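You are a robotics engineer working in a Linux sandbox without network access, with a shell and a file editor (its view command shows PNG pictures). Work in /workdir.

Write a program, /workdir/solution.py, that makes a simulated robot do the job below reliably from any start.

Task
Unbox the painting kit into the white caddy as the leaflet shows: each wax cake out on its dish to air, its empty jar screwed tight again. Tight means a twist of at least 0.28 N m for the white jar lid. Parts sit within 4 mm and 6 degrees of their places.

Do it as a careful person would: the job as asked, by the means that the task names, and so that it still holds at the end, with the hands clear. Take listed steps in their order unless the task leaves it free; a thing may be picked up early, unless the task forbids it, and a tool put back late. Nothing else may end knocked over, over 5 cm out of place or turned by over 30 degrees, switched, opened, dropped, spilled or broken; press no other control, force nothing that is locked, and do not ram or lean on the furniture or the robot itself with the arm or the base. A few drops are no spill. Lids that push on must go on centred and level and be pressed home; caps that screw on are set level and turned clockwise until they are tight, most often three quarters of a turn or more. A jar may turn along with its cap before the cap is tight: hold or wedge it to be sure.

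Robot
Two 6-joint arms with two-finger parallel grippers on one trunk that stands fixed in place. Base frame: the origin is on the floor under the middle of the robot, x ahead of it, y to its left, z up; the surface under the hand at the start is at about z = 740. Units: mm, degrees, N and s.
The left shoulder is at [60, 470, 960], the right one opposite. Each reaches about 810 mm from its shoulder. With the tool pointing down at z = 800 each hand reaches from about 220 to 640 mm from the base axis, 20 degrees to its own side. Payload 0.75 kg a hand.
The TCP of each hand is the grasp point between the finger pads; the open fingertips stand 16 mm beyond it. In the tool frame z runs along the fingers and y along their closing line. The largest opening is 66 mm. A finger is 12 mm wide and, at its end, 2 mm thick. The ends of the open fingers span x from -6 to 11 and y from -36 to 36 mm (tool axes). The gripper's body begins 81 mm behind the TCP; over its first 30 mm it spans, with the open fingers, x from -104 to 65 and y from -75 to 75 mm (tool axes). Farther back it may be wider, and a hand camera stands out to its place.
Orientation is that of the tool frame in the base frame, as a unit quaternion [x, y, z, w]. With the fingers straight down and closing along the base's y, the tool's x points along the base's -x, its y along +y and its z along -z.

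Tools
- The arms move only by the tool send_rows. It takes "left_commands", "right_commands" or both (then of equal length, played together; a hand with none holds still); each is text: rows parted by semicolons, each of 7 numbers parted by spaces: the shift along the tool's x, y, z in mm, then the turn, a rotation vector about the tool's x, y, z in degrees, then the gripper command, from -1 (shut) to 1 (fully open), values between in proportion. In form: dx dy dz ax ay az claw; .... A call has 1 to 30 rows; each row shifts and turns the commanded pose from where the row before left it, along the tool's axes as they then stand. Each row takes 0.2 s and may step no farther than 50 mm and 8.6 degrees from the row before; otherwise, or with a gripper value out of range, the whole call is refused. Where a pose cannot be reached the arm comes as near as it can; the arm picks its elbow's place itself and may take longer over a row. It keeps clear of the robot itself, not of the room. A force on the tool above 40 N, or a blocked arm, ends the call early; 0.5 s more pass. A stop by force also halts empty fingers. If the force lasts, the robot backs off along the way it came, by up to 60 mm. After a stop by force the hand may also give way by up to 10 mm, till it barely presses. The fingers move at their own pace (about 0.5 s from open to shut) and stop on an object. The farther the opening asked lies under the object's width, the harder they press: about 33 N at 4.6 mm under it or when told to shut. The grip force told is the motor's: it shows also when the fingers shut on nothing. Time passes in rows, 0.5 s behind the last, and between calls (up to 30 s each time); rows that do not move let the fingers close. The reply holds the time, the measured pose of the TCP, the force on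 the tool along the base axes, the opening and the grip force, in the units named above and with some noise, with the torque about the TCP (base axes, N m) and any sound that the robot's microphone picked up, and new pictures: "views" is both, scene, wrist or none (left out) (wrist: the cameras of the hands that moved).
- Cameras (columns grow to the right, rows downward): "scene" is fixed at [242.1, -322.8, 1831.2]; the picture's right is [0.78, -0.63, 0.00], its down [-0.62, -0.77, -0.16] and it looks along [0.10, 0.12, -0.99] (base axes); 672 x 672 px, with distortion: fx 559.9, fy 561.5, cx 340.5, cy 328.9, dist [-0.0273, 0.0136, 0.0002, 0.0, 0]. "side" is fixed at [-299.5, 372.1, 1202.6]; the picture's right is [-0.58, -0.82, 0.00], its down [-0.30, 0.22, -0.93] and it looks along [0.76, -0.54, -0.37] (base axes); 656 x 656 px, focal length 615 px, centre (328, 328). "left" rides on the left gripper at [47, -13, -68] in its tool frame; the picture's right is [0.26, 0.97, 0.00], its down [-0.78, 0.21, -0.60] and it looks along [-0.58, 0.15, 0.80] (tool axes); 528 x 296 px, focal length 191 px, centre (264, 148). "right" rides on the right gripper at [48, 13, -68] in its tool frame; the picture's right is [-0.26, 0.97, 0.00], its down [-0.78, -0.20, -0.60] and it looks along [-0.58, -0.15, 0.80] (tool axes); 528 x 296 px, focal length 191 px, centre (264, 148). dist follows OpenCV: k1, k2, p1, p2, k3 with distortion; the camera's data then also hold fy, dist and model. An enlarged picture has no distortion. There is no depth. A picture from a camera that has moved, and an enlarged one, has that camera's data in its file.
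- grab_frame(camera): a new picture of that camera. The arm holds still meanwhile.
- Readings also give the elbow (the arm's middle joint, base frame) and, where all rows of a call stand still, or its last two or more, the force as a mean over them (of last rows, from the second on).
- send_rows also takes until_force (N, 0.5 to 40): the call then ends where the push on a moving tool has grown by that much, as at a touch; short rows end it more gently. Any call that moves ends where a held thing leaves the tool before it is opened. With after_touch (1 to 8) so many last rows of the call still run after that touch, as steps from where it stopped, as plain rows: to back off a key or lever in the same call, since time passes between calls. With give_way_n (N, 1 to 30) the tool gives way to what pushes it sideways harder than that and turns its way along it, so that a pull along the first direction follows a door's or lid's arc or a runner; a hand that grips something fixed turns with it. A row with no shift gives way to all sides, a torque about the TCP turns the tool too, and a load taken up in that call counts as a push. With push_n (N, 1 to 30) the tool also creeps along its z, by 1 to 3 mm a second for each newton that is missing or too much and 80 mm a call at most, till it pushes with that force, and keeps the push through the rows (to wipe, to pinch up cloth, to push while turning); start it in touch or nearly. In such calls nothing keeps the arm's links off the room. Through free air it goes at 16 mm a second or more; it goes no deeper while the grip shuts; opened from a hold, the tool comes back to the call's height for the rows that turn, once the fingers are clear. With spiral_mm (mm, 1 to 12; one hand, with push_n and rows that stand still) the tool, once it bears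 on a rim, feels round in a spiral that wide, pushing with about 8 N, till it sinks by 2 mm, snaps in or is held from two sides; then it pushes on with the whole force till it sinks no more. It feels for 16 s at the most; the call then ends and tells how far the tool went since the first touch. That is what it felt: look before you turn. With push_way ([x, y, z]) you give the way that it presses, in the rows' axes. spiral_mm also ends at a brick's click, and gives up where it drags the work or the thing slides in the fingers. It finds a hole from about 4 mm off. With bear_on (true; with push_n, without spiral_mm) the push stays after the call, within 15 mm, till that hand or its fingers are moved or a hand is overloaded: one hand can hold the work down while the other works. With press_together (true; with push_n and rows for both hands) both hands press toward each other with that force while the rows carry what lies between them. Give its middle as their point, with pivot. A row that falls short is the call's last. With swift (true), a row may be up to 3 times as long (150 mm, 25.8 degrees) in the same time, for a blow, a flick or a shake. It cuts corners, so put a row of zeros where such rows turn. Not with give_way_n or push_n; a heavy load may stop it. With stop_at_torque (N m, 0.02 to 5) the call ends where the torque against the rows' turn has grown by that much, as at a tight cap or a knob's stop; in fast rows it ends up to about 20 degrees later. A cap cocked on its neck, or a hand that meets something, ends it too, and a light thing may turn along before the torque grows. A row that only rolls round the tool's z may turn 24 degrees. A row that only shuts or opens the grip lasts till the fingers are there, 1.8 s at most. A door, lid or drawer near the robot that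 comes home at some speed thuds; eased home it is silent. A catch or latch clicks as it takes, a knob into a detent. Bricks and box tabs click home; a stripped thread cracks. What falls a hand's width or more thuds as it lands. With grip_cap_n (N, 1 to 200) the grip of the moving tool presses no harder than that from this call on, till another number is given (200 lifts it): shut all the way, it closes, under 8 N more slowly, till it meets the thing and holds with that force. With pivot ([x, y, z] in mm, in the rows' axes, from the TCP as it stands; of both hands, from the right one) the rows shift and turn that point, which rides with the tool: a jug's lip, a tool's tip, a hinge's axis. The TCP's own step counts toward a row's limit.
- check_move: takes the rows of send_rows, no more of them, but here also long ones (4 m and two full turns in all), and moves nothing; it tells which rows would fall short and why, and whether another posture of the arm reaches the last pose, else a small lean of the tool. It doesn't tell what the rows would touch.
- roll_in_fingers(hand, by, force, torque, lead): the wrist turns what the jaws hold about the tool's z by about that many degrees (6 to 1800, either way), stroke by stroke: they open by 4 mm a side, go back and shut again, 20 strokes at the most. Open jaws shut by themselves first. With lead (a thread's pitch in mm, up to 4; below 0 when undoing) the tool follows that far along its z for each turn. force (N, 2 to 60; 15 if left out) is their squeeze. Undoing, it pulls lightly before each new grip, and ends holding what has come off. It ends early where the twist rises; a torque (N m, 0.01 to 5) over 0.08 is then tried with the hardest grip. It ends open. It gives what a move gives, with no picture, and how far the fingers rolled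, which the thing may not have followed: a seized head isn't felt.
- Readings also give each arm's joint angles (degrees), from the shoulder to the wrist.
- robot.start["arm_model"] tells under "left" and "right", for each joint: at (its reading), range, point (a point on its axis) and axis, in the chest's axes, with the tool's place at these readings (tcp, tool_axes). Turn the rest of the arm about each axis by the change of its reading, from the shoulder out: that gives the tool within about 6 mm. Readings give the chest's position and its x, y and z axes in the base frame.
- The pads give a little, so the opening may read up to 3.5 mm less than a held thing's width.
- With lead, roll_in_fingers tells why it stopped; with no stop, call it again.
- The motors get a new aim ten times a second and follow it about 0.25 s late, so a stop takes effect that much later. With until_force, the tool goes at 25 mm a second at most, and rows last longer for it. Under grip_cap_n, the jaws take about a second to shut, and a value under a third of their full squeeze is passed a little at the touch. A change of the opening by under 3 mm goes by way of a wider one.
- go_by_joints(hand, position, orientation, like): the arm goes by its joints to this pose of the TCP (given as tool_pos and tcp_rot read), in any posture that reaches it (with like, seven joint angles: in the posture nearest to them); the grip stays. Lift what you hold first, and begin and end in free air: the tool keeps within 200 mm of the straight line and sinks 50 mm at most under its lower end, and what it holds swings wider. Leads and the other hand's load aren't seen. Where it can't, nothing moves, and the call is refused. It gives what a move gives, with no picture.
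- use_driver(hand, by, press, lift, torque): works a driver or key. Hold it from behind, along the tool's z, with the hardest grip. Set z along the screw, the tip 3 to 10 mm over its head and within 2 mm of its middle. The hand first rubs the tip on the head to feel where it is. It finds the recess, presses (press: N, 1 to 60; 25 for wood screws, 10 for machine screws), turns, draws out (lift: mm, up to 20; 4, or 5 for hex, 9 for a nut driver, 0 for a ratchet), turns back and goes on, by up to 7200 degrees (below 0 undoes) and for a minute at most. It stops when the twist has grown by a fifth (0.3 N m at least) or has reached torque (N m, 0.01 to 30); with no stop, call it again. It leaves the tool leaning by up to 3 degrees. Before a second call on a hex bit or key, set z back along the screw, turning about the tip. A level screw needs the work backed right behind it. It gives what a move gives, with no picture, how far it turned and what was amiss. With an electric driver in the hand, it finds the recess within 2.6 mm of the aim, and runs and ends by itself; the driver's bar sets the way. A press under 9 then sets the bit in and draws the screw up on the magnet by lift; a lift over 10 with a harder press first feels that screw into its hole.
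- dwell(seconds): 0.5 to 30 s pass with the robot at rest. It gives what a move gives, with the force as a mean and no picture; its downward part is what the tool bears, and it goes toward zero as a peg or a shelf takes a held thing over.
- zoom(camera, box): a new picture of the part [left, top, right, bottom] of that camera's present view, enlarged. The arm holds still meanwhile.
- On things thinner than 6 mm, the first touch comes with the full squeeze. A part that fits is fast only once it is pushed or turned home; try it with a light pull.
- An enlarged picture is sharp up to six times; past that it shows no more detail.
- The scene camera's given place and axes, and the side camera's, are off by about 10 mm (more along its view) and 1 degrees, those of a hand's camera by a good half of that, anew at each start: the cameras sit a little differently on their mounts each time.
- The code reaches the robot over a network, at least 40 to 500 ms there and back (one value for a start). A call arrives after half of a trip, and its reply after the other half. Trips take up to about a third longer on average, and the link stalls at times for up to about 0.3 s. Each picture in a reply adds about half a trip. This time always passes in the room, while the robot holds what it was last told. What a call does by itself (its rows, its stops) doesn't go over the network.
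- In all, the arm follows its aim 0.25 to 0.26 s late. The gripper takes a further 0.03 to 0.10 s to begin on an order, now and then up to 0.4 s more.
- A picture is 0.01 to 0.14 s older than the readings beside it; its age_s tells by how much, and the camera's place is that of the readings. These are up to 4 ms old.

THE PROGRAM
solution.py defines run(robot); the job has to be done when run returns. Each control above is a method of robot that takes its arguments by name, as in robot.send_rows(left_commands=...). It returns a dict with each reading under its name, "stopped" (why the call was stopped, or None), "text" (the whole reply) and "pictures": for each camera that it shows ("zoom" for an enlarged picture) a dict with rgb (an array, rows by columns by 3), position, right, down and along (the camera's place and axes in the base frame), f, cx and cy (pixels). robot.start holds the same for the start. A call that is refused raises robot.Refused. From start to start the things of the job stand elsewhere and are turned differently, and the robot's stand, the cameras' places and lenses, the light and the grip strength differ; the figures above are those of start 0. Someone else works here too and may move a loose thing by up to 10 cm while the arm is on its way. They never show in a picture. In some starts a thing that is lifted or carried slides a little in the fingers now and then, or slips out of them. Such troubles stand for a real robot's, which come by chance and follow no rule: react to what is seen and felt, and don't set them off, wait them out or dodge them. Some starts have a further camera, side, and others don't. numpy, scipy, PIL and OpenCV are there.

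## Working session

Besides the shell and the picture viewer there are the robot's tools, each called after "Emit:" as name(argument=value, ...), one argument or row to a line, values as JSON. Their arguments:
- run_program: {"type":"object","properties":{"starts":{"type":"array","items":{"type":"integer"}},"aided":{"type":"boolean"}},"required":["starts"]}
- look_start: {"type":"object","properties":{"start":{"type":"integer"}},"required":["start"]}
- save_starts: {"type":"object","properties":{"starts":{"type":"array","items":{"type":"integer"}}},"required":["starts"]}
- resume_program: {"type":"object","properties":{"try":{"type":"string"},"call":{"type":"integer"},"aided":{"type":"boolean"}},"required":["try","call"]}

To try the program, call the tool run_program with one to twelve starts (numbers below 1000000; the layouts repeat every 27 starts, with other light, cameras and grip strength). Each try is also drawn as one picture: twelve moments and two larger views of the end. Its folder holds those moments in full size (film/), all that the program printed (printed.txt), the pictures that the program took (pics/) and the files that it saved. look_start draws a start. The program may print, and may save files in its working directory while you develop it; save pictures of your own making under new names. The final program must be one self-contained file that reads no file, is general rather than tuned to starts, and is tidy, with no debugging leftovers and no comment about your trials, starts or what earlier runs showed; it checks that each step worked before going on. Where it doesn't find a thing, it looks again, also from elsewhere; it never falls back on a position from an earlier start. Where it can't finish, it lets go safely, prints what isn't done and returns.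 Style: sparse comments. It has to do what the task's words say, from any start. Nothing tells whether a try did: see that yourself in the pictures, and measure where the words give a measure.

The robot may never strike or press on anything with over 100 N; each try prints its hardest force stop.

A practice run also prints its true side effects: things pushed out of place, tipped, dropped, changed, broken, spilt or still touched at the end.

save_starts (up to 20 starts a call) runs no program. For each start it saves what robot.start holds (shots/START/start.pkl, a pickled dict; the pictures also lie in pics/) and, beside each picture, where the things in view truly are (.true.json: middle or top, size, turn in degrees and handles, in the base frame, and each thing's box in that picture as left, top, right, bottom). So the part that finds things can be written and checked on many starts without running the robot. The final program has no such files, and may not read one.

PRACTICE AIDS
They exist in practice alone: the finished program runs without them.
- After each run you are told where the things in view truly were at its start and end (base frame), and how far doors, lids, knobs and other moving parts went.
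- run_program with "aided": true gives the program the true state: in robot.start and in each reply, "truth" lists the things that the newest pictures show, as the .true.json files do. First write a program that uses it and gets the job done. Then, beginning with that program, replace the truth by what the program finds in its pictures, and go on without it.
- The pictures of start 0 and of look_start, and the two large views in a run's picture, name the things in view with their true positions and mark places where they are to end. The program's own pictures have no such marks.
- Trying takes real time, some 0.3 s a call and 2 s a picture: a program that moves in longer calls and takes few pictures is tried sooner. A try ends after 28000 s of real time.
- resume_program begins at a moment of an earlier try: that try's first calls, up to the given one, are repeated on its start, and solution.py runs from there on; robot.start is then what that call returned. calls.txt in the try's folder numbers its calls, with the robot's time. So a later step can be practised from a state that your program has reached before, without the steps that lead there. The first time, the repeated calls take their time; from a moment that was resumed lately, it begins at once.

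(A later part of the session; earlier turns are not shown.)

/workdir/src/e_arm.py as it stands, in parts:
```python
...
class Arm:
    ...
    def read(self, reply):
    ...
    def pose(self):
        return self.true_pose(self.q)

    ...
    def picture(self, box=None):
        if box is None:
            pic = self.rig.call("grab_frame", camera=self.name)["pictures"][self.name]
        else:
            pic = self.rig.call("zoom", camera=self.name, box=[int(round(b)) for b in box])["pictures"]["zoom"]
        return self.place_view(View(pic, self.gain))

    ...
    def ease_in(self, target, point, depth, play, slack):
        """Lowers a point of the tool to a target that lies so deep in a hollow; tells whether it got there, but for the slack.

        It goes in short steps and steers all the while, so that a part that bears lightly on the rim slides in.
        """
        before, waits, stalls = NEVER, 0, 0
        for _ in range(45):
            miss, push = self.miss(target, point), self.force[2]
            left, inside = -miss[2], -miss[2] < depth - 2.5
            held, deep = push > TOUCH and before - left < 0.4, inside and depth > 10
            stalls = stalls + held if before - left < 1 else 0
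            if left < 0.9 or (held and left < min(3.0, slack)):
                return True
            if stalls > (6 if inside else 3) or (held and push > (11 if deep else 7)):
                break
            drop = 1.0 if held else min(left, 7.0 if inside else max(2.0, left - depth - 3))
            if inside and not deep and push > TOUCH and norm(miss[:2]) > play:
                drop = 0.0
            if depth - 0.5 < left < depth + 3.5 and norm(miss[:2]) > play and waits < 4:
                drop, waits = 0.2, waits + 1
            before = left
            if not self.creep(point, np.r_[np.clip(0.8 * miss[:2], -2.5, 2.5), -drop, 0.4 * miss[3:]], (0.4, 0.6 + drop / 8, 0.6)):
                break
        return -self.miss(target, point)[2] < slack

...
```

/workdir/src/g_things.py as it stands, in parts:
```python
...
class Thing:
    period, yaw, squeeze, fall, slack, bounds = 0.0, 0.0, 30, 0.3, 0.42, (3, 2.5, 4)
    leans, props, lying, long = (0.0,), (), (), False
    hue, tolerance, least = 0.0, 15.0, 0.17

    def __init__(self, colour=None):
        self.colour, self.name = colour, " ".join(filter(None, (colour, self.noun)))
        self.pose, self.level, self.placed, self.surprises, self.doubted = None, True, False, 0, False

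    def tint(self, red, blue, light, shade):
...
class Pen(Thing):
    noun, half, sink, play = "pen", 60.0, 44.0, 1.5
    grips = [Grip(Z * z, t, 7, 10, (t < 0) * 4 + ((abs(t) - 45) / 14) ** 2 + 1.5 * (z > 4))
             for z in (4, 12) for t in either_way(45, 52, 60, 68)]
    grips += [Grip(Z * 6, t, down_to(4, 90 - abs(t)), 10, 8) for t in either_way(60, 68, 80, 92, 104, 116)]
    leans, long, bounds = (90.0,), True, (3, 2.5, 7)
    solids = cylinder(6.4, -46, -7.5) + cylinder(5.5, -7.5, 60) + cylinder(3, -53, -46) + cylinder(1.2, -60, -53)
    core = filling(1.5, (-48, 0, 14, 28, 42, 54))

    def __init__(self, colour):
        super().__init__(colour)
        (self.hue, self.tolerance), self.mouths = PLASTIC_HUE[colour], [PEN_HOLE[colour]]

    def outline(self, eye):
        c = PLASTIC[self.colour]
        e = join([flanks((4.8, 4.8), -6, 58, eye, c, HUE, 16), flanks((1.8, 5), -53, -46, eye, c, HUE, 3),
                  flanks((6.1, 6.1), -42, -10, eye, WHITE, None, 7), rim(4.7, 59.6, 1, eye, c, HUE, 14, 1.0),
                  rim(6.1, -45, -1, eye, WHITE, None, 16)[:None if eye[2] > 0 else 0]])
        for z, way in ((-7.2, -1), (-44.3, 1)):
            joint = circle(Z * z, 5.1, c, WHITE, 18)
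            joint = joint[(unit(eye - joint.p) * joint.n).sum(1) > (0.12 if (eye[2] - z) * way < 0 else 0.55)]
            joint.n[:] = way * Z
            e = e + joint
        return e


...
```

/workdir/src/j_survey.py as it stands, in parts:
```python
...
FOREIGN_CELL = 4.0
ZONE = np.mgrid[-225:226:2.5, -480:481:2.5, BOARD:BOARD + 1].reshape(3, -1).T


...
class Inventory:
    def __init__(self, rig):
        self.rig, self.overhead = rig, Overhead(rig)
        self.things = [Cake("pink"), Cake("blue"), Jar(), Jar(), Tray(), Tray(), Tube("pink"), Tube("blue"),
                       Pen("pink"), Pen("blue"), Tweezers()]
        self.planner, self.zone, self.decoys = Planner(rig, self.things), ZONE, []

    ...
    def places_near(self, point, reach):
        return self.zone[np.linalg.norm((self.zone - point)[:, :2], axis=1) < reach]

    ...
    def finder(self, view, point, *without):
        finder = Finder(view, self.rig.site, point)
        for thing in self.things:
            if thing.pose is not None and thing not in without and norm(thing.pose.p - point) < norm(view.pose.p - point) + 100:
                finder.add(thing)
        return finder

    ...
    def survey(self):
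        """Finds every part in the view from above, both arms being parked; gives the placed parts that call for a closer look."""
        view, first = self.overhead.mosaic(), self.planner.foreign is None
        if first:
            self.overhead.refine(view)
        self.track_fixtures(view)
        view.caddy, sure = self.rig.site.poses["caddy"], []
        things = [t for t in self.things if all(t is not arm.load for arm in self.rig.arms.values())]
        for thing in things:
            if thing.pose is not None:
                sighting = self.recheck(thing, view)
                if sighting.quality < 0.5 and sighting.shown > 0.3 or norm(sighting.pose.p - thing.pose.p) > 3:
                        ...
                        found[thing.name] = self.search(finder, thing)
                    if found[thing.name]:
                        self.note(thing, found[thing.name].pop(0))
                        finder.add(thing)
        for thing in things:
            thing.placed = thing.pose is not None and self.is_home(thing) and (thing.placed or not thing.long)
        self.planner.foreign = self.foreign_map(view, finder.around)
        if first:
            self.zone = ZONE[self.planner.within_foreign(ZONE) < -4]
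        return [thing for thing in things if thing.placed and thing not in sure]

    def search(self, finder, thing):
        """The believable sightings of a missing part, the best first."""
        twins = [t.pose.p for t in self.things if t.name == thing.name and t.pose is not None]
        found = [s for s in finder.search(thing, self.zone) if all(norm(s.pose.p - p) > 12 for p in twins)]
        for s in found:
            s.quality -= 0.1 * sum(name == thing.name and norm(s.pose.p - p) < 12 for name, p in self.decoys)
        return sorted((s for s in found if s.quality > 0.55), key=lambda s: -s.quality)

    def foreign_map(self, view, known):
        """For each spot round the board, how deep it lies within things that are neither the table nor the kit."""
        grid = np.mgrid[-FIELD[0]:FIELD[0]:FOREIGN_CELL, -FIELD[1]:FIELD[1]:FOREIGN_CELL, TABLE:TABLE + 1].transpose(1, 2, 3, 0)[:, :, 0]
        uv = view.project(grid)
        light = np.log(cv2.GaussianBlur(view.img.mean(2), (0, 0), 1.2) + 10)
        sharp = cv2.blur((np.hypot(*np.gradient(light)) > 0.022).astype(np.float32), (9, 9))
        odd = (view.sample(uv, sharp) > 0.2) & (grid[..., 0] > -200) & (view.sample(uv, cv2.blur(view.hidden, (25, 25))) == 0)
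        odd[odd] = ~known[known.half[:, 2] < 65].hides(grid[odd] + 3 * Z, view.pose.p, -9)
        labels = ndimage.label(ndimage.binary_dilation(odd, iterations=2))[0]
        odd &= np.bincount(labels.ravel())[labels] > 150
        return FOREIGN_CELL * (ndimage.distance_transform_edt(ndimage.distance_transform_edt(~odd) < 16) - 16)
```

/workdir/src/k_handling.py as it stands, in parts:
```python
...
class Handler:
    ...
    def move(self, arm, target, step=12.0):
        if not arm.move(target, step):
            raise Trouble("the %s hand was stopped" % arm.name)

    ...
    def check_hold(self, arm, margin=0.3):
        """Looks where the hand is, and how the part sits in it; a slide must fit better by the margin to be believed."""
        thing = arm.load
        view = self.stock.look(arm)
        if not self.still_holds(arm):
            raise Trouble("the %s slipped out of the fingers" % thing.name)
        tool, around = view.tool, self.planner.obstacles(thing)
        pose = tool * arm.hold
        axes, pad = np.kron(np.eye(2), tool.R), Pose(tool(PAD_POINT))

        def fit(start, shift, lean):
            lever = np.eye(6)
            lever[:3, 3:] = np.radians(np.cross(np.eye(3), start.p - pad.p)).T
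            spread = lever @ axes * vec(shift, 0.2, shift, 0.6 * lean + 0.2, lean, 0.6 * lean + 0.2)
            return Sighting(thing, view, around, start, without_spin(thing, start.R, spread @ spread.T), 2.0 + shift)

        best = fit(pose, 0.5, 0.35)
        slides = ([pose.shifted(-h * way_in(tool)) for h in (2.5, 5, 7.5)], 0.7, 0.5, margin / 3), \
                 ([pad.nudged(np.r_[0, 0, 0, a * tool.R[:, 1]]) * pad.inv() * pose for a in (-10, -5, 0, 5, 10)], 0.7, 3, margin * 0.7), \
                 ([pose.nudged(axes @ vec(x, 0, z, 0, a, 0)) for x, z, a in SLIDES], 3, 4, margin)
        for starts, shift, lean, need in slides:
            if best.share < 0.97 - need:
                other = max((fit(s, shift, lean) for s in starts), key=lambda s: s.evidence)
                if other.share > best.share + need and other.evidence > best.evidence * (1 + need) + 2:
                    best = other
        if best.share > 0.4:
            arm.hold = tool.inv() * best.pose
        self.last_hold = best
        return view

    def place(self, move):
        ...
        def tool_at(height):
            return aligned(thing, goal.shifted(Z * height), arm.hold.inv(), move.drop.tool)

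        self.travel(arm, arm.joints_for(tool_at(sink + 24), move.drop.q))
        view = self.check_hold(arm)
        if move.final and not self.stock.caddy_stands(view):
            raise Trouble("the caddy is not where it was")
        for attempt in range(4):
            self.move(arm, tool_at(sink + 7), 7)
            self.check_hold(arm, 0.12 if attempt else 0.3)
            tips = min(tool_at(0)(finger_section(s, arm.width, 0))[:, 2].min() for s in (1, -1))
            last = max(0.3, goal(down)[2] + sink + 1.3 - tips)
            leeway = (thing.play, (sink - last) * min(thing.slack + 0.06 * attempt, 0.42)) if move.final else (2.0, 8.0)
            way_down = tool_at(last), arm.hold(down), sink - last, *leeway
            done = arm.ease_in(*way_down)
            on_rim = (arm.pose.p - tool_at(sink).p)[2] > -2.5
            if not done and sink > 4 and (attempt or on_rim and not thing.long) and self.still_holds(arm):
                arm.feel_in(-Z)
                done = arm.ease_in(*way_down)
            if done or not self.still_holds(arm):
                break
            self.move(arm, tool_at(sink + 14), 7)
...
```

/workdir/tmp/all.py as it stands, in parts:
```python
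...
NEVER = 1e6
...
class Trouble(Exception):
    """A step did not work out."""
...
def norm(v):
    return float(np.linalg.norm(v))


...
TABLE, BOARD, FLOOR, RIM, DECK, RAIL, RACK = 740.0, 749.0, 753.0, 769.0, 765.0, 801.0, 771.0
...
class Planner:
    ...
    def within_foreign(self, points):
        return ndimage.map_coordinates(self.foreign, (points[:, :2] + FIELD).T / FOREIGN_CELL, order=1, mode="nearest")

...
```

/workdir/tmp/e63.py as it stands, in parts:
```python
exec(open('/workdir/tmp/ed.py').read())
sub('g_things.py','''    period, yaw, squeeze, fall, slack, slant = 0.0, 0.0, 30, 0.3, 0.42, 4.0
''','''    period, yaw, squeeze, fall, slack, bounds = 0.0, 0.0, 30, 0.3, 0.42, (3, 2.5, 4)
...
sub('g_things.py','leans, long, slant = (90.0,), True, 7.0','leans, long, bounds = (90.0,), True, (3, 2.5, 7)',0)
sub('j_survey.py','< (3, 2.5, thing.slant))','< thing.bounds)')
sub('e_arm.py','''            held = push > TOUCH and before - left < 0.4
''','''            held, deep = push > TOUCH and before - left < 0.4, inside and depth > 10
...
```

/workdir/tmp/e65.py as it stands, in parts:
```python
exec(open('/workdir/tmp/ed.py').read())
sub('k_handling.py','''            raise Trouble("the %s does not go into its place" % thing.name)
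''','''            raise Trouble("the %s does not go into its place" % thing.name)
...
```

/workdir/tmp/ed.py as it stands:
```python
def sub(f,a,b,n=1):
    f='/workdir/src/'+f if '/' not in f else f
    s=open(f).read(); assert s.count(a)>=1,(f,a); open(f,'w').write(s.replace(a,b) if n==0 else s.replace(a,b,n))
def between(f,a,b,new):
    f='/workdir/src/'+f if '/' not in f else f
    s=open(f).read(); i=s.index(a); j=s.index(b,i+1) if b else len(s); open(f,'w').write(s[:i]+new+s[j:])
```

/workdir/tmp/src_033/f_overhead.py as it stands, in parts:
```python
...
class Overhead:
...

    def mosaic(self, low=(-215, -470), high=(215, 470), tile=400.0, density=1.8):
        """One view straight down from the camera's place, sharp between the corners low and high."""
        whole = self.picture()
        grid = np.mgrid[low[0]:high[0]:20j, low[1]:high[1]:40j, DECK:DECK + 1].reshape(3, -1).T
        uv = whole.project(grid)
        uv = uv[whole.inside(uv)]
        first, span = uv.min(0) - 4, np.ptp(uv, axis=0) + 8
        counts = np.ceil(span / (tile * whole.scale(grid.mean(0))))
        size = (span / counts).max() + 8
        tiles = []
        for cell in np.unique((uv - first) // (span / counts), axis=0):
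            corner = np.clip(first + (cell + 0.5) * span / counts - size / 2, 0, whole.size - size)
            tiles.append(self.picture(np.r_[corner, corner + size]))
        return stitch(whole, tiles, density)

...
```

```bash
cd /workdir; sed -n 120,277p src/i_plan.py; cat src/l_jars.py
```

```text
        costs = [self.posture_cost(q, t) + 12 * t.R[2, 1] ** 2 for q, t in zip(joints, tools)]
        best = None
        for k in np.argsort(costs):
            if costs[k] >= limit:
                break
            over = tools[k].shifted(way_in(tools[k]) * max(hover_height(thing, pose, tools[k]), thing.sink + 24))
            if self.posture_cost(arm.joints_for(over, joints[k], False), over) < NEVER:
                cost, opening = self.room_cost(arm, thing, pose, tools[k], grip.width, obstacles)
                if costs[k] + cost < limit:
                    limit, best = costs[k] + cost, Stop(tools[k], joints[k], opening, costs[k] + cost)
        return best

    def picks(self, thing, pose, obstacles):
        found = [(arm, grip, self.stop(arm, thing, pose, grip, obstacles, 60)) for arm in self.rig.arms.values() for grip in thing.grips]
        return [f for f in found if f[2]]

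    def best(self, thing, picks, goals, obstacles, final, drops):
        """The cheapest transfer by one of these picks to one of these poses; drops keeps what has been worked out."""
        best = None
        for arm, grip, pick in sorted(picks, key=lambda p: p[1].cost + p[2].cost):
            for goal in goals:
                if best is None or grip.cost + pick.cost < best.cost:
                    if (arm, grip, goal) not in drops:
                        drops[arm, grip, goal] = self.stop(arm, thing, goal.shifted(Z * thing.fall * final), grip, obstacles, 60)
                    drop = drops[arm, grip, goal]
                    if drop and (best is None or grip.cost + pick.cost + drop.cost < best.cost):
                        best = Transfer(thing, arm, grip, pick, goal, drop, final)
        return best

    def free_spots(self, thing, obstacles, lean, in_cartons, room=14):
        """Poses at which a part can be set down with room round it; a lying part turns its top end to a shoulder."""
        site, poses = self.rig.site, []
        spots = [site.poses["caddy"]((-137, y, BOARD)) for y in range(-120, 121, 30)]
        if in_cartons:
            spots += [site.poses[side + " carton"]((x, y, FLOOR)) for side in SIDE for x in (-85, -30, 25, 80) for y in (-55, 0, 55)]
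        for p in spots:
            turns = [heading(self.rig.from_base(shoulder(s)) - p) for s in (1, -1)] if lean else {0.0, thing.yaw}
            turns = [*turns, 90, -90] if thing.long else turns
            poses += [Pose(p + Z * thing.depth(R), R) for R in (about_z(turn) @ about_y(lean) for turn in turns)]
        return [p for p in poses if self.room_round(thing, p, obstacles) > room]

    def room_round(self, thing, pose, obstacles):
        tall = obstacles[obstacles.centre[:, 2] + obstacles.half.min(1) > FLOOR + 1]
        return tall.distance(pose(thing.solids.skin(8))).min()

    def lift_way(self, thing, obstacles):
        """The direction in which a part comes up most freely, and how deep it would still cut into something."""
        skin, near = thing.pose(thing.solids.skin(5)), obstacles.near(thing.pose.p, thing.half + 70)
        start = min(near.distance(skin).min(), 0)
        ways = [Z] + [unit(Z + slope * flat(a)) for slope in (0.4, 0.9) for a in range(0, 360, 45)]
        cuts = [max(start - min(near.distance(skin + h * way).min() for h in (3, 6, 10, 16, 24)), 0) for way in ways]
        k = int(np.argmin([max(c, 0.4) + 2 * (1 - w[2]) for c, w in zip(cuts, ways)]))
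        return ways[k], cuts[k]

    def free_goals(self, thing):
        others = [t for t in self.things if t is not thing and t.pose is not None]
        skin = thing.solids.skin(6)
        return [g for g in thing.goals(self.rig.site)
                if all(t.body().distance(g(skin) + h * Z).min() > 0 for t in others for h in (0, 12, 30))]

    def toward_goal(self, thing, obstacles):
        """The next transfer that takes a part to its place: straight there, or to where another grip can take over."""
        goals, drops = self.free_goals(thing), {}
        if not goals or self.lift_way(thing, obstacles)[1] > 1.5:
            return None
        picks = self.picks(thing, thing.pose, obstacles)
        best = self.best(thing, picks, goals, obstacles, True, drops)
        cost = best.cost if best else NEVER
        enough = 11
        for lean, in_cartons in [(lean, far) for lean in thing.leans[:1] + thing.lying for far in (False, True)]:
            for spot in self.free_spots(thing, obstacles, lean, in_cartons) if picks and cost > enough else ():
                first = self.best(thing, picks, [spot], obstacles, False, drops)
                if first and first.cost + 7 < cost and norm(spot.minus(thing.pose)) > 25:
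                    second = self.best(thing, self.picks(thing, spot, obstacles), goals, obstacles, True, drops)
                    if second and first.cost + second.cost + 6 < cost:
                        best, cost = first, first.cost + second.cost + 6
            enough = 30
        if best:
            best.total = cost
        return best

    def aside(self, thing, clear_of):
        """A transfer that takes a part out of the way of a point."""
        obstacles = self.obstacles(thing)
        if self.lift_way(thing, obstacles)[1] > 2.5:
            return None
        picks = self.picks(thing, thing.pose, obstacles)
        spots = [s for s in self.free_spots(thing, obstacles, thing.leans[0], True) if norm(s.p - clear_of) > 90]
        return self.best(thing, picks, spots, obstacles, False, {})

    def next_transfer(self, thing):
        best = self.toward_goal(thing, self.obstacles(thing))
        if best and best.total < 30:
            return best
        points = [thing.pose.p] + [g.p for g in thing.goals(self.rig.site)]
        loose = [(t.body().distance(points).min(), k) for k, t in enumerate(self.things) if t is not thing and t.pose and not t.placed]
        for gap, k in sorted(loose):
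            if gap < thing.solids.half[:, :2].max() + 22:
                move = self.aside(self.things[k], thing.pose.p)
                if move and (best is None or move.cost + 12 < best.total):
                    return move
        return best

    def nudge(self, cake):
        """The arm, the first pose and the stroke with which shut fingertips slide a hemmed-in cake into the open."""
        obstacles = self.obstacles(cake).near(cake.pose.p, 260)
        skin, crowd = cake.pose(cake.solids.skin(4)) + Z, obstacles + cake.body()
        ways = [a for a in range(0, 360, 15) if obstacles.distance(skin + 12 * flat(a)).min() > 0]
        ways = [a for a in ways if any(stop.cost < 12 for _, _, stop in self.picks(cake, cake.pose.shifted(10 * flat(a)), obstacles))]
        best = NEVER, None
        for arm, bearing, gap, tilt, turn in itertools.product(self.rig.arms.values(), range(0, 360, 6), (19, 20, 21), (0, 15, -15), (90, -90)):
            way = min(ways, key=lambda a: abs(wrap(bearing + 180 - a)), default=bearing)
            off, tool = wrap(bearing + 180 - way), Pose(cake.pose.p) * Grip(gap * flat(bearing), tilt, down_to(-1, tilt), 0, turn=bearing + turn).pose
            if abs(off) < 75:
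                points, room = hand_shape(arm.side, 0)
                stroke, points = flat(way + off / 3) * (gap - 6 + 11 * (off / 70) ** 2), tool(points)
                clear = min((solids.distance(points + shift) - room).min()
                            for solids, shift in ((crowd, 0), (crowd, 4 * Z), (crowd, 25 * Z), (obstacles, stroke / 2), (obstacles, stroke)))
                cost = self.posture_cost(arm.joints_for(tool, exact=False), tool) + (off / 40) ** 2 + 3 * max(3 - clear, 0) ** 2
                if clear > 0.8 and cost < best[0]:
                    best = cost, (arm, tool, stroke)
        return best[1]

    def route(self, arm, goal):
        """Joint angles from where the arm is to the goal, raised and drawn in on the way as far as it takes to keep clear."""
        points = hand_shape(arm.side, round(max(arm.width, arm.opening)))[0][::5]
        if arm.load:
            points = np.vstack([points, arm.hold(arm.load.solids.skin(12))])
        obstacles, best = self.obstacles(arm.load), (NEVER, None)
        other = next(hand_solids(other) for other in self.rig.arms.values() if other is not arm)
        for lift, fold in DETOURS:
            swerve = max(lift, fold)
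            count = int(np.abs((goal - arm.q) / (4.5, 4.5, 5, 7, 7, 7)).max() * 1.15 + swerve / 2) + 3
            share, edge = np.linspace(0, 1, count + 1), min(swerve / 2.5 / count, 0.4) + 1e-9
            path = arm.q + np.outer(smooth((share - 0.6 * edge) / (1 - 1.2 * edge)), goal - arm.q)
            path[:, 1:3] += np.outer(smooth(np.minimum(share, 1 - share) / edge), (-lift, fold))
            path[1:-1, 1] = np.maximum(path[1:-1, 1], Q_LOW[1] + 4)
            tools = [arm.true_pose(q) for q in path]
            clouds = np.array([t(points) for t in tools])
            gaps = vec(*[min(obstacles.near(t.p, 260).distance(c).min(), 30 - self.intrusion(c), other.distance(c).min() - 15)
                         for t, c in zip(tools, clouds)])
            wanted = np.minimum(*[gaps[k] + 0.3 * np.linalg.norm(clouds - clouds[k], axis=2).max(1) for k in (0, -1)]).clip(None, 28)
            lack = (wanted - gaps).max() if not fold or path[:, 2].max() < Q_HIGH[2] - 2 else NEVER
            if lack < best[0] - 1:
                best = lack, path[1:]
            if lack < 4:
                break
        return list(best[1])


def smooth(share):
    t = np.clip(share, 0, 1)
    return 0.3 * t + 0.7 * (3 - 2 * t) * t * t


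def hover_height(thing, pose, tool):
    """How far over a grip the fingertips are well clear of the part."""
    return float(max(pose.p[2] + thing.depth(-pose.R) - tool((PAD_X, 0, TIP))[2], 6) + 24)


# ---------------------------------------------------------------- the jars' lids

TIGHT = 0.39
PITCH = 3.0
ON_GLASS = Pose((-PAD_X, 0, -TIP - 3.5))
AXIS_POINT = ON_GLASS.inv().p
MOUTH_POINT = AXIS_POINT + 12 * Z
FEELING = [r * flat(a) for r, step in ((0.0, 180), (1.2, 50), (2.2, 30), (3.2, 24)) for a in range(0, 360, step)]


class Defeat(Exception):
    """The job cannot be finished."""


class Screwing:
    """One hand holds a jar by its lid, while the other takes the glass from below and turns it."""

    def __init__(self, hands, move):
        self.hands, self.move, self.stock, self.rig = hands, move, hands.stock, hands.rig
        self.jar, self.holder = move.thing, move.arm
        self.turner = next(arm for arm in self.rig.arms.values() if arm is not self.holder)

    def run(self):
        self.hands.make_known(self.turner)
        self.hands.pick(self.move)
        self.holder.grip(0, 200)
        self.holder.held_width = self.holder.width
        try:
            cake = self.cake_inside(self.meet())
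            if cake:
                self.empty(cake)
            self.tighten()
        finally:
            self.withdraw()
        self.jar.tight = cake is None or cake.pose is not None
        if cake:
            self.hands.set_down(self.holder)
        else:
            self.hands.place(self.move)

    def fits(self, arm, q):
        if q is None or (q < Q_LOW + 8).any() or (q > Q_HIGH - 8).any() or abs(q[4]) < 18:
            return False
        return self.stock.planner.wrist_room(self.rig.from_base * chain(arm.side, q)[0]) > WRIST_ROOM

    def postures(self):
        """Poses and joint angles at which the hands face each other, their fingers in line and the jar's mouth raised."""
        options = []
        for x, y, z, turn, spin in itertools.product((-137, -60), (0, 70), (1070, 1110), (-25, 0, 25), range(0, 360, 15)):
            middle = self.rig.site.poses["caddy"]((x, self.rig.from_base.p[1] + y * self.holder.side, z))
            pose = Pose(middle, about_z(90 * self.holder.side + turn) @ about_y(62) @ about_z(spin))
            lid = pose * self.holder.hold.inv()
            for flip in (0, 180):
                glass = aligned(self.jar, pose, ON_GLASS, lid * Pose(R=about_z(flip)))
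                stops = (self.holder, lid), (self.turner, glass), (self.turner, glass * Pose(-Z * 80))
                qs = [arm.joints_for(tool, exact=False) for arm, tool in stops]
                if all(self.fits(arm, q) for (arm, _), q in zip(stops, qs)):
                    options.append((wrist_strain(qs[0]) + wrist_strain(qs[1]), len(options), lid, glass, qs[:2]))
        if not options:
            raise Trouble("the hands cannot meet at the jar")
        return min(options)[2:]

    def glass(self, back=0.0, like=None):
        """The turning hand's pose on the glass, or so far behind it."""
        return aligned(self.jar, self.holder.pose * self.holder.hold, Pose(-Z * back) * ON_GLASS, like or self.turner.pose)

    def meet(self):
        """Brings the hands together, and gives a view of the jar from below."""
        hands, holder, turner = self.hands, self.holder, self.turner
        lid, glass, (q_lid, q_glass) = self.postures()
        hands.travel(holder, holder.joints_for(lid, q_lid))
        hands.check_hold(holder, 0.4)
        turner.opening = 56
        hands.travel(turner, turner.joints_for(self.glass(80, glass), q_glass))
        hands.move(turner, self.glass(30, glass))
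        return turner.picture()

    def cake_inside(self, view):
        """The missing cake that shows through the glass, if any."""
        uv = view.project((self.holder.pose * self.holder.hold)(np.mgrid[-9:10:3, -9:10:3, -8:-7].reshape(3, -1).T))
        shares = {view.tint(t, uv).mean(): t for t in self.stock.things if isinstance(t, Cake) and t.pose is None}
        return shares[max(shares)] if shares and max(shares) > 0.35 else None

    def take_glass(self):
        turner = self.turner
        if turner.opening > 0:
            if norm(self.glass().p - turner.pose.p) > 12:
                turner.settle(self.glass(22), (1.5, 2.0, 2.0), AXIS_POINT, 3)
                self.hands.move(turner, self.glass(), 5)
            turner.settle(self.glass(), (1.1, 1.2, 1.5), AXIS_POINT, 4)
        turner.grip(0, 200)
        if not 34.5 < turner.width < 40.5 or not self.hands.still_holds(self.holder):
            raise Trouble("the second hand missed the jar")

    def twist(self):
        """The torque between the hands, as the mean of what both arms read."""
        return (self.holder.torque - self.turner.torque) @ self.turner.told.R[:, 2] / 2

    def roll(self, by, step, pitch=0.0, start=None):
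        """Turns the hand about the jar's axis."""
        turner, path, start = self.turner, [self.turner.q], start or self.turner.pose
        for turn in np.linspace(0, by, int(abs(by) / step) + 2)[1:]:
            path.append(turner.joints_for(along_thread(start, turn, pitch), path[-1]))
        turner.follow(path[1:], False)

    def screw_on(self, start):
        """Turns the glass on in short steps, till it binds or the wrist is at its end."""
        for turn in range(0, int(self.room(1)), 6):
            if self.twist() > 0.22:
                return
            self.roll(6, 7, PITCH, along_thread(start, turn, PITCH))

    def room(self, way):
        """How many degrees the turning hand can still roll this way."""
        return 162 + way * self.turner.side * self.turner.q[5]

    def regrip(self, way):
        """Lets go of the glass, rolls back behind it as far as the wrist goes, and takes hold again."""
        turner = self.turner
        turner.grip(56)
        self.hands.move(turner, turner.pose * Pose(-Z * 28))
        self.hands.check_hold(self.holder, 0.4)
        self.roll(-way * self.room(-way), 7.5, start=self.glass(28))
        self.take_glass()

    def strain(self):
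        """Twists in small steps; tells whether the twist reached its mark before the glass had turned much."""
        turner, first, readings = self.turner, self.turner.q[5], [0.0]
        while abs(turner.q[5] - first) < 14 and len(readings) < 30:
            step = 0.0 if readings[-1] > TIGHT else float(np.clip(8 * (TIGHT - readings[-1]), 0.7, 2.0))
            self.rig.send(turner.rows([turner.aim - np.eye(6)[5] * turner.side * step]))
            readings.append(self.twist())
            if min(readings[-2:]) > TIGHT - 0.04 and np.mean(readings[-2:]) > TIGHT:
                return turner.width > 34.5
        return False

    def tighten(self):
        for _ in range(9):
            if self.room(1) < 30:
                self.regrip(1)
            else:
                self.take_glass()
            if self.strain():
                return
            self.screw_on(self.turner.pose)
            self.turner.grip(48)
        raise Trouble("the lid does not get tight")

    def gap(self):
        """How far the glass has been drawn from the lid."""
        return -((self.holder.pose * self.holder.hold).inv() * self.turner.pose)(AXIS_POINT)[2]

    def comes_off(self):
        """Pulls lightly at the glass; if the thread holds, the hand goes back."""
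        turner, before, pose = self.turner, self.gap(), self.turner.pose
        turner.move(pose * Pose(-Z * 12), 3, free=False)
        if self.gap() > before + 3:
            return True
        turner.move(pose, 3, free=False)
        return False

    def unscrew(self):
        """Takes the glass off the lid; gives the turning hand's pose, seen from the other, at which the thread begins."""
        turner = self.turner
        self.roll(self.room(1), 7.5)
        self.take_glass()
        for _ in range(5):
            gap = self.gap()
            self.roll(-20, 2.0)
            self.roll(-self.room(-1), 7, PITCH)
            if turner.width < 34.5:
                break
            seat = self.holder.pose.inv() * turner.pose * Pose(Z * (self.gap() - gap - 0.8))
            if self.comes_off():
                return seat
            self.regrip(-1)
        raise Trouble("the jar does not open")

    def pouring(self, spot, turn, spin, obstacles):
        """The cost and the joint angles of tipping the glass over a spot, as low as the hand allows."""
        turner, path, heights = self.turner, [self.turner.q], []
        shape = np.vstack([hand_shape(turner.side, 38)[0][::4], ON_GLASS.inv()(cylinder(20, -15, 13).skin(10))])
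        way = about_z(heading(spot - self.rig.from_base(shoulder(turner.side))) + turn)
        for pitch in np.linspace(80, 145, 12):
            R = way @ about_y(pitch) @ about_z(spin)
            tool = Pose(spot - R @ MOUTH_POINT, R)
            points = tool(shape)
            height = spot[2] + 9 - points[:, 2].min()
            while obstacles.distance(points + Z * height).min() < 8:
                height += 5
            q = turner.joints_for(tool.shifted(Z * height), path[-1] * (1, 1, 1, 1, 1, bool(heights)), False)
            if not self.fits(turner, q):
                return NEVER, None
            path.append(q)
            heights.append(height)
        if min(turner.true_pose(q).R[2, 2] for q in np.linspace(*path[:2], 9)) < 0.12:
            return NEVER, None
        return np.mean(heights[4:]) / 6 + np.mean([wrist_strain(q) for q in path]), path[1:]

    def way_to_pour(self):
        planner, cake = self.stock.planner, self.stock.things[0]
        obstacles = planner.obstacles(self.jar)
        spots = planner.free_spots(cake, obstacles, 0, True, 22)
        ways = [self.pouring(s.p - Z * cake.half, turn, spin, obstacles.near(s.p, 300))
                for s in spots for turn in (-50, -25, 25, 50) for spin in (0, 90, -90)]
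        cost, path = min(ways, key=lambda w: w[0], default=(NEVER, None))
        if cost == NEVER:
            raise Trouble("there is no room to empty the jar")
        return path

    def pour(self, path):
        self.hands.travel(self.turner, path[0])
        self.turner.follow([q for a, b in zip(path, path[1:]) for q in np.linspace(a, b, 3)[1:]] + path[-1:] * 5, False)

    def empty(self, cake):
        """Opens the jar, tips the cake out at a free spot, and sets the glass back on its lid."""
        hands, holder, turner = self.hands, self.holder, self.turner
        path = self.way_to_pour()
        seat = self.unscrew()
        q_lid, q_glass, axis, self.jar.pose = holder.q, turner.q, turner.pose.R[:, 2], None
        with hands.regardless():
            hands.move(turner, turner.pose.shifted(-35 * axis), 6)
            hands.move(holder, holder.pose.shifted(60 * axis))
            hands.travel(holder, parked(holder))
            for _ in range(2):
                if cake.pose is None:
                    self.pour(path)
                    hands.rise(turner, 70)
                    hands.travel(turner, parked(turner))
                    self.stock.survey()
        for lean in (0, 0), (0, 0), (0, 3), (0, -3), (3, 0), (-3, 0), (0, 0):
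            with hands.regardless():
                return self.close(seat * Pose(MOUTH_POINT).nudged(vec(0, 0, 0, *lean, 0)) * Pose(-MOUTH_POINT), q_lid, q_glass)
        self.abandon()

    def engage(self, seat):
        """Guides the glass into its lid, feeling round on the rim with a light push; tells whether it reached the thread."""
        holder, turner, offsets = self.holder, self.turner, iter(FEELING)
        at_rest, offset, felt, inside = [holder.force], np.zeros(3), False, 0
        for _ in range(70):
            miss, axis = turner.miss(holder.pose * seat * Pose(offset), MOUTH_POINT), turner.pose.R[:, 2]
            left = miss[:3] @ axis
            at_rest += [holder.force] * int(left > 8)
            push, off = (holder.force - np.mean(at_rest, 0)) @ axis, miss[:3] - left * axis
            inside = (inside + 1) * (left < 3.5)
            if left < 0.7 or inside > 4:
                return True
            advance = min(left + 0.5, 2.0) if inside or left > 8 else float(np.clip(0.45 * (2.2 - push), -0.8, 1.0))
            turner.creep(MOUTH_POINT, np.r_[(0.3 if inside else 0.8) * off + advance * axis, 0.4 * miss[3:]], (0.45, 0.45, 0.6))
            felt = felt or (left < 8 and push > 1.5)
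            if felt and not inside:
                offset = next(offsets, None)
                if offset is None:
                    break
        return False

    def close(self, seat, q_lid, q_glass):
        """Sets the glass on its lid, and turns it till the thread holds."""
        hands, holder, turner = self.hands, self.holder, self.turner
        if norm(holder.q - q_lid) > 10:
            hands.travel(holder, q_lid)
        if norm(turner.q[:5] - q_glass[:5]) > 15:
            hands.travel(turner, turner.joints_for(holder.pose * seat * Pose(-Z * 70), q_glass))
        hands.move(turner, holder.pose * seat * Pose(-Z * 18), 6)
        if not self.engage(seat):
            raise Trouble("the glass does not go into its lid")
        left = (turner.pose.inv() * holder.pose * seat).p[2]
        self.screw_on(turner.pose * Pose(Z * (left + 2.5)))
        if self.room(1) > 30 or self.comes_off():
            self.roll(-self.room(-1) - 8, 7, PITCH)
            raise Trouble("the lid's thread did not catch squarely")

    def abandon(self):
        """Lays the glass down, and leaves the other hand to do the same with the lid."""
        hands, holder, turner = self.hands, self.holder, self.turner
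        holder.hold = holder.hold * Pose(Z * 19)
        hands.move(turner, turner.pose * Pose(-Z * 35), 6)
        hands.travel(holder, parked(holder))
        self.pour(self.way_to_pour())
        turner.grip(56)
        raise Defeat("the jar cannot be closed again")

    def withdraw(self):
        turner = self.turner
        if norm(turner.q - parked(turner)) > 10:
            turner.grip(56)
            self.hands.move(turner, turner.pose * Pose(-Z * 75))
            self.hands.travel(turner, parked(turner))


def along_thread(tool, turn, pitch):
    return tool * ON_GLASS.inv() * Pose(Z * pitch * turn / 360, about_z(turn)) * ON_GLASS


def wrist_strain(q):
    return norm(q[3:] / (60, 70, 110)) ** 2
```

```bash
cd /workdir; cp -r src tmp/src_036; cat > tmp/e1.py <<'EOF'
exec(open('/workdir/tmp/ed.py').read())
# a
sub('g_things.py','''    period, yaw, squeeze, fall, slack, bounds = 0.0, 0.0, 30, 0.3, 0.42, (3, 2.5, 4)''','''    period, yaw, squeeze, fall, taper, slack, bounds = 0.0, 0.0, 30, 0.3, 0.0, 0.42, (3, 2.5, 4)''')
sub('g_things.py','''    noun, half, sink, play = "pen", 60.0, 44.0, 1.5''','''    noun, half, sink, play, taper = "pen", 60.0, 44.0, 0.9, 14.0''')
sub('k_handling.py','''            way_down = tool_at(last), arm.hold(down), sink - last, *leeway''','''            way_down = tool_at(last), arm.hold(down), sink - last - thing.taper * move.final, *leeway''')
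sub('e_arm.py','''7.0 if inside else max(2.0, left - depth - 3))''','''7.0, NEVER if inside else max(2.0, left - depth - 3))''')
# b
sub('k_handling.py','''for h in (2.5, 5, 7.5)], 0.7''','''for h in np.arange(2.5, 8 + 36 * thing.long, 2.5)], 0.7''')
# c
sub('e_arm.py','''(0.4, 0.6 + drop / 8, 0.6)):
                break''','''(0.4, 0.6 + drop / 8, 0.6)):
                raise Trouble("the %s hand was stopped" % self.name)''')
sub('k_handling.py','''            self.move(arm, tool_at(sink + 7), 7)
''','''            self.move(arm, tool_at(sink + 7), 7)
            if arm.force[2] > 20:
                raise Trouble("something is in the way of the %s" % thing.name)
''')
# d
sub('j_survey.py','''ZONE = np.mgrid[-225:226:2.5, -480:481:2.5, BOARD:BOARD + 1].reshape(3, -1).T
''','''TABLE_TOP = np.mgrid[-225:301:2.5, -560:561:2.5, BOARD:BOARD + 1].reshape(3, -1).T
BY_THE_KIT = (np.abs(TABLE_TOP[:, :2]) <= (225, 480)).all(1)
''')
sub('j_survey.py','''self.planner, self.zone, self.decoys = Planner(rig, self.things), ZONE, []''','''self.planner, self.zones, self.decoys = Planner(rig, self.things), [TABLE_TOP[BY_THE_KIT]], []''')
sub('j_survey.py','''        return self.zone[np.linalg.norm((self.zone - point)[:, :2], axis=1) < reach]''','''        places = np.vstack(self.zones)
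        return places[np.linalg.norm((places - point)[:, :2], axis=1) < reach]''')
sub('j_survey.py','''        view, first = self.overhead.mosaic(), self.planner.foreign is None
''','''        first = self.planner.foreign is None
        view = self.overhead.mosaic(wide=not first and any(thing.pose is None for thing in self.things))
''')
sub('j_survey.py','''            self.zone = ZONE[self.planner.within_foreign(ZONE) < -4]''','''            depth = self.planner.within_foreign(TABLE_TOP)
            self.zones = [TABLE_TOP[BY_THE_KIT & (depth < -4)], TABLE_TOP[~BY_THE_KIT & (depth < -12)]]''')
between('j_survey.py','''        found = [s for s in finder.search(thing, self.zone)''','''
    def foreign_map''','''        for zone in self.zones:
            found = [s for s in finder.search(thing, zone) if all(norm(s.pose.p - p) > 12 for p in twins)]
            for s in found:
                s.quality -= 0.1 * sum(name == thing.name and norm(s.pose.p - p) < 12 for name, p in self.decoys)
            found = sorted((s for s in found if s.quality > 0.55), key=lambda s: -s.quality)
            if found:
                break
        return found
''')
sub('f_overhead.py','''    def mosaic(self, low=(-215, -470), high=(215, 470), tile=400.0, density=1.8):
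        """One view straight down from the camera's place, sharp between the corners low and high."""
        whole = self.picture()
        grid = np.mgrid[low[0]:high[0]:20j, low[1]:high[1]:40j, DECK:DECK + 1].reshape(3, -1).T
''','''    def mosaic(self, wide=False, tile=400.0, density=1.8):
        """One view straight down from the camera's place, sharp over the kit or, if wide, over the table round it too."""
        whole, (x, y) = self.picture(), (300, 550) if wide else (215, 470)
        grid = np.mgrid[-215:x:20j, -y:y:40j, DECK:DECK + 1].reshape(3, -1).T
''')
EOF
python3 tmp/e1.py; grep -n "zone\b\|ZONE\|mosaic" src/*.py exp/dbg.py exp/full.py tmp/t2.py tmp/t19.py | head -30; cat exp/dbg.py | head -150; cat exp/full.py
```

```text
src/f_overhead.py:45:    def mosaic(self, wide=False, tile=400.0, density=1.8):
src/j_survey.py:142:        view = self.overhead.mosaic(wide=not first and any(thing.pose is None for thing in self.things))
src/j_survey.py:187:        for zone in self.zones:
src/j_survey.py:188:            found = [s for s in finder.search(thing, zone) if all(norm(s.pose.p - p) > 12 for p in twins)]
exp/dbg.py:51:    m=self.overhead.mosaic
exp/dbg.py:52:    def mosaic(*a,**k):
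exp/dbg.py:54:    self.overhead.mosaic=mosaic; R=old(self); del self.overhead.mosaic; v=G['v']
tmp/t2.py:33:    d=f'runs/012_start{s}'; v=mosaic_of(d)

import pickle, time, traceback
np.set_printoptions(suppress=True,linewidth=200,precision=2)
LOG=[]; KEEP={}; OUT=open('out.txt','w'); T0=time.time(); G={}
def say(*a): print(*a,file=OUT,flush=True)
_call=Rig.call
def call(self,control,**k):
    r=_call(self,control,**k)
    LOG.append(dict(c=control,k=k,r=dict(r),aim={n:a.aim.copy() for n,a in self.arms.items()},q={n:a.q.copy() for n,a in self.arms.items()},pose={n:(a.pose.p,a.pose.R) for n,a in self.arms.items()}))
    if control=='zoom' and k['camera']=='scene': LOG[-1]['r'].pop('pictures')
    if 'time' in r: self.time=r['time']
    if r.get('truth'): self.truth=r['truth']
    if control in ('send_rows','go_by_joints','roll_in_fingers') and extra(r): say('   !',len(LOG),control,extra(r))
    return r
Rig.call=call; Rig.time=0; Rig.truth=None
KNOWN=('stops so far','hardest press','time','left_','right_','chest','left joints','right joints','taken')
def extra(r): return [t for t in r['text'].split('\n') if t.strip() and not t.startswith(KNOWN)]
def st(a,tag):
    say(tag,'t',a.rig.time,'p',a.pose.p,'lead',a.aim-a.q,'F',a.force,a.torque,'w',a.width)
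def save():
    pickle.dump(LOG,open('log.pkl','wb')); pickle.dump(KEEP,open('keep.pkl','wb')); say('real',time.time()-T0)
def hook(cls,name):
    def deco(f):
        old=getattr(cls,name)
        setattr(cls,name,lambda self,*a,**k: f(old,self,*a,**k))
    return deco
def true_of(rig,thing,pose):
    if not rig.truth or 'C' not in G: return None
    key={'jar':'wax jar','lilac tray':'tray','wax cake':'cake'}.get(thing.noun,thing.noun)
    c=[t for t in rig.truth if key in t['name'] and 'lid' not in t['name'] and (not thing.colour or thing.colour in t['name'])]
    if not c: return None
    t=min(c,key=lambda t:norm(np.array(t['centre'])-G['C']-pose.p))
    return np.array(t['centre'])-G['C']+pose.R[:,2]*1.5*(thing.noun=='jar'),t['tilt'],t['yaw']
def vs(rig,thing,pose):
    t=true_of(rig,thing,pose); s=f"{pose.p} tilt {angle(pose.R[:,2],Z):.1f}"
    return s if t is None else s+f" err {pose.p-t[0]} true tilt {t[1]} yaw {t[2]}"
def pp(p): return p and (p.p,p.R)
@hook(Arm,'look')
def _(old,self,*a,**k):
    b=self.pose; v=old(self,*a,**k); LOG[-1].update(cam=pp(v.pose),tool=pp(v.tool),width=self.width,fixed=v.fixed,gain=self.gain,arm=self.name)
    if 'job' in G: LOG[-1].update(things=[(pp(t.pose),t.level) for t in G['job'].stock.things],site={n:pp(p) for n,p in self.rig.site.poses.items()},hold=pp(self.hold),load=self.load and G['job'].stock.things.index(self.load))
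    say('  look',len(LOG),self.name,'' if v.fixed else 'NOT FIXED',self.pose.minus(b),'F',self.force); return v
@hook(Arm,'settle')
def _(old,self,target,*a,**k):
    n=len(LOG); m=target.minus(self.pose); e=old(self,target,*a,**k); say('  settle',m[:3],'->',target.minus(self.pose),round(e,1),'in',len(LOG)-n,'F',self.force); return e
@hook(Arm,'grip')
def _(old,self,*a,**k):
    r=old(self,*a,**k); say('  grip',len(LOG),a,self.width,'F',self.force); return r
@hook(Inventory,'survey')
def _(old,self):
    m=self.overhead.mosaic
    def mosaic(*a,**k):
        v=m(*a,**k); G['v']=v; return v
    self.overhead.mosaic=mosaic; R=old(self); del self.overhead.mosaic; v=G['v']
    n=len([k for k in KEEP if k.startswith('survey')])
    KEEP[f'survey{n}']=dict(img=cv2.imencode('.jpg',np.clip(v.img,0,255).astype(np.uint8),[1,97])[1],hidden=np.packbits(v.hidden>0),f=v.f,c=v.c,pose=pp(v.pose),things=[(pp(t.pose),t.level) for t in self.things],foreign=self.planner.foreign,truth=self.rig.truth,call=len(LOG))
    if 'C' not in G:
        c=self.overhead.base_frame().inv().p; G['C']=np.round((c-[20,-5,0])/50)*50*[1,1,0]+[20,-5,0]
    say('SURVEY',len(LOG),'t',self.rig.time,'C',G['C'],[(n,p.p) for n,p in self.rig.site.poses.items() if p is not FIXTURES[n][0]])
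    for t in self.things: say('    ',t.name,t.pose and vs(self.rig,t,t.pose),'placed'*t.placed,'UNCLEAR'*(t in R))
    return R
@hook(Inventory,'seek')
def _(old,self,thing,view,reach):
    s=old(self,thing,view,reach); LOG[-1].setdefault('sights',[]).append((self.things.index(thing),pp(s.pose)))
    say('  seek',thing.name,f'q {s.quality:.2f} shown {s.shown:.2f} tint {s.tint:.2f}',vs(self.rig,thing,s.pose),'' if s.level else 'LEANS'); return s
@hook(Handler,'verify')
def _(old,self,thing,view=None):
    n=len(LOG)
    try: old(self,thing,view)
    finally:
        if len(LOG)>n: say('VERIFIED',n,len(LOG),thing.name,thing.placed)
@hook(Handler,'check_hold')
def _(old,self,arm,*a):
    h=arm.hold; v=old(self,arm,*a); s=self.last_hold; LOG[-1].setdefault('sights',[]).append((self.stock.things.index(arm.load),pp(s.pose)))
    say('  hold',f'q {s.quality:.2f} shown {s.shown:.2f}','d',arm.hold.minus(h),'w',arm.width,vs(self.rig,arm.load,arm.pose*arm.hold)); return v
def ttilt(T): return f"{angle(T.R[:,2],-Z)*np.sign(T.R[2,0]):.0f}"
@hook(Handler,'transfer')
def _(old,self,m):
    say('TRANSFER',len(LOG),'t',self.rig.time,'real',int(time.time()-T0),m.thing.name,m.arm.name,ttilt(m.pick.tool),ttilt(m.drop.tool),m.thing.pose.p,'->',m.goal.p,'final'*m.final,f'{m.pick.cost:.0f}+{m.drop.cost:.0f}','q',m.pick.q.round(),m.drop.q.round())
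    old(self,m); say('  =>','placed' if m.thing.placed else 'down',misplacement(m.thing,m.thing.pose,m.goal))
@hook(Arm,'ease_in')
def _(old,self,target,point,*a):
    n=len(LOG); r=old(self,target,point,*a)
    say('  ease',r,a,' '.join('(%.1f %.1f %.1f F%.0f)'%(*(Pose(*e['pose'][self.name])(point)-target(point)),e['r'].get(self.name+'_ft_force',[0,0,0])[2]) for e in LOG[n-1:]))
    return r
@hook(Handler,'report')
def _(old,self,t): say('TROUBLE',len(LOG),type(t).__name__,t)
@hook(Job,'__init__')
def _(old,self,robot): old(self,robot); G['job']=self
def guarded(f):
    def run(robot):
        try: f(robot)
        except BaseException: say('CRASH',traceback.format_exc()[-600:]); print('CRASH')
        finally: save()
    return run
@hook(Screwing,'strain')
def _(old,self):
    n=len(LOG); r=old(self); k=self.turner.name; h=self.holder.name; z=self.turner.told.R[:,2]
    say('  strain',r,'w',self.turner.width,[(round(e['q'][k][5].item(),1),round(-(np.array(e['r'][k+'_ft_torque'])@z).item(),2),round((np.array(e['r'][h+'_ft_torque'])@z).item(),2)) for e in LOG[n-1:] if k+'_ft_torque' in e['r'] and h+'_ft_torque' in e['r']]); return r
@hook(Screwing,'roll')
def _(old,self,*a,**k):
    r=old(self,*a,**k)
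    if a[0]==6: G.setdefault('tw',[]).append(int(100*self.twist())); return
    say('  roll',len(LOG),np.round(a[:2],1),'q5',self.turner.q[5].round(1),'tw',round(self.twist(),2),'w',self.turner.width,'rel',((self.holder.pose*self.holder.hold).inv()*self.turner.pose)(AXIS_POINT),'F',self.turner.force); return r
@hook(Screwing,'screw_on')
def _(old,self,start):
    old(self,start); say('  screw',len(LOG),'q5',self.turner.q[5].round(1),'rel',((self.holder.pose*self.holder.hold).inv()*self.turner.pose)(AXIS_POINT),*G.pop('tw',[]))
@hook(Screwing,'gap')
def _(old,self):
    r=old(self); say('  gap',len(LOG),round(r,1),self.turner.force,self.holder.force); return r
@hook(Screwing,'cake_inside')
def _(old,self,view):
    self.view=view; r=old(self,view); uv=self.view.project((self.holder.pose*self.holder.hold)(np.mgrid[-9:10:3,-9:10:3,-8:-7].reshape(3,-1).T))
    say('  inside',r and r.name,[round(float(self.view.tint(t,uv).mean()),2) for t in self.stock.things[:2]],self.view.sample(uv).mean(0),'q',self.holder.q.round(),self.turner.q.round()); return r

@hook(Screwing,'engage')
def _(old,self,seat):
    n=len(LOG); R=old(self,seat); k=self.turner.name; h=self.holder.name
    say('  engage',R,' '.join('(%.1f %.1f %.1f)'%tuple(((Pose(*e['pose'][h])*seat).inv()*Pose(*e['pose'][k]))(AXIS_POINT+Z*12)-AXIS_POINT-Z*12) for e in LOG[n-1:]))
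    return R
@hook(Arm,'feel_in')
def _(old,self,way):
    t=self.rig.time; b=self.pose; old(self,way); say('  FELT',round(self.rig.time-t),self.pose.minus(b),self.force)
@hook(Handler,'nudge')
def _(old,self,cake):
    say('NUDGE',len(LOG),'t',self.rig.time,'real',int(time.time()-T0),cake.name,cake.pose.p); old(self,cake); say('  nudged',len(LOG),cake.pose and vs(self.rig,cake,cake.pose))
_run=run
@guarded
def run(robot):
    _run(robot)
    job=G['job']; say('END',job.rig.time,len(LOG),[t.name for t in job.stock.things if not t.placed])
```

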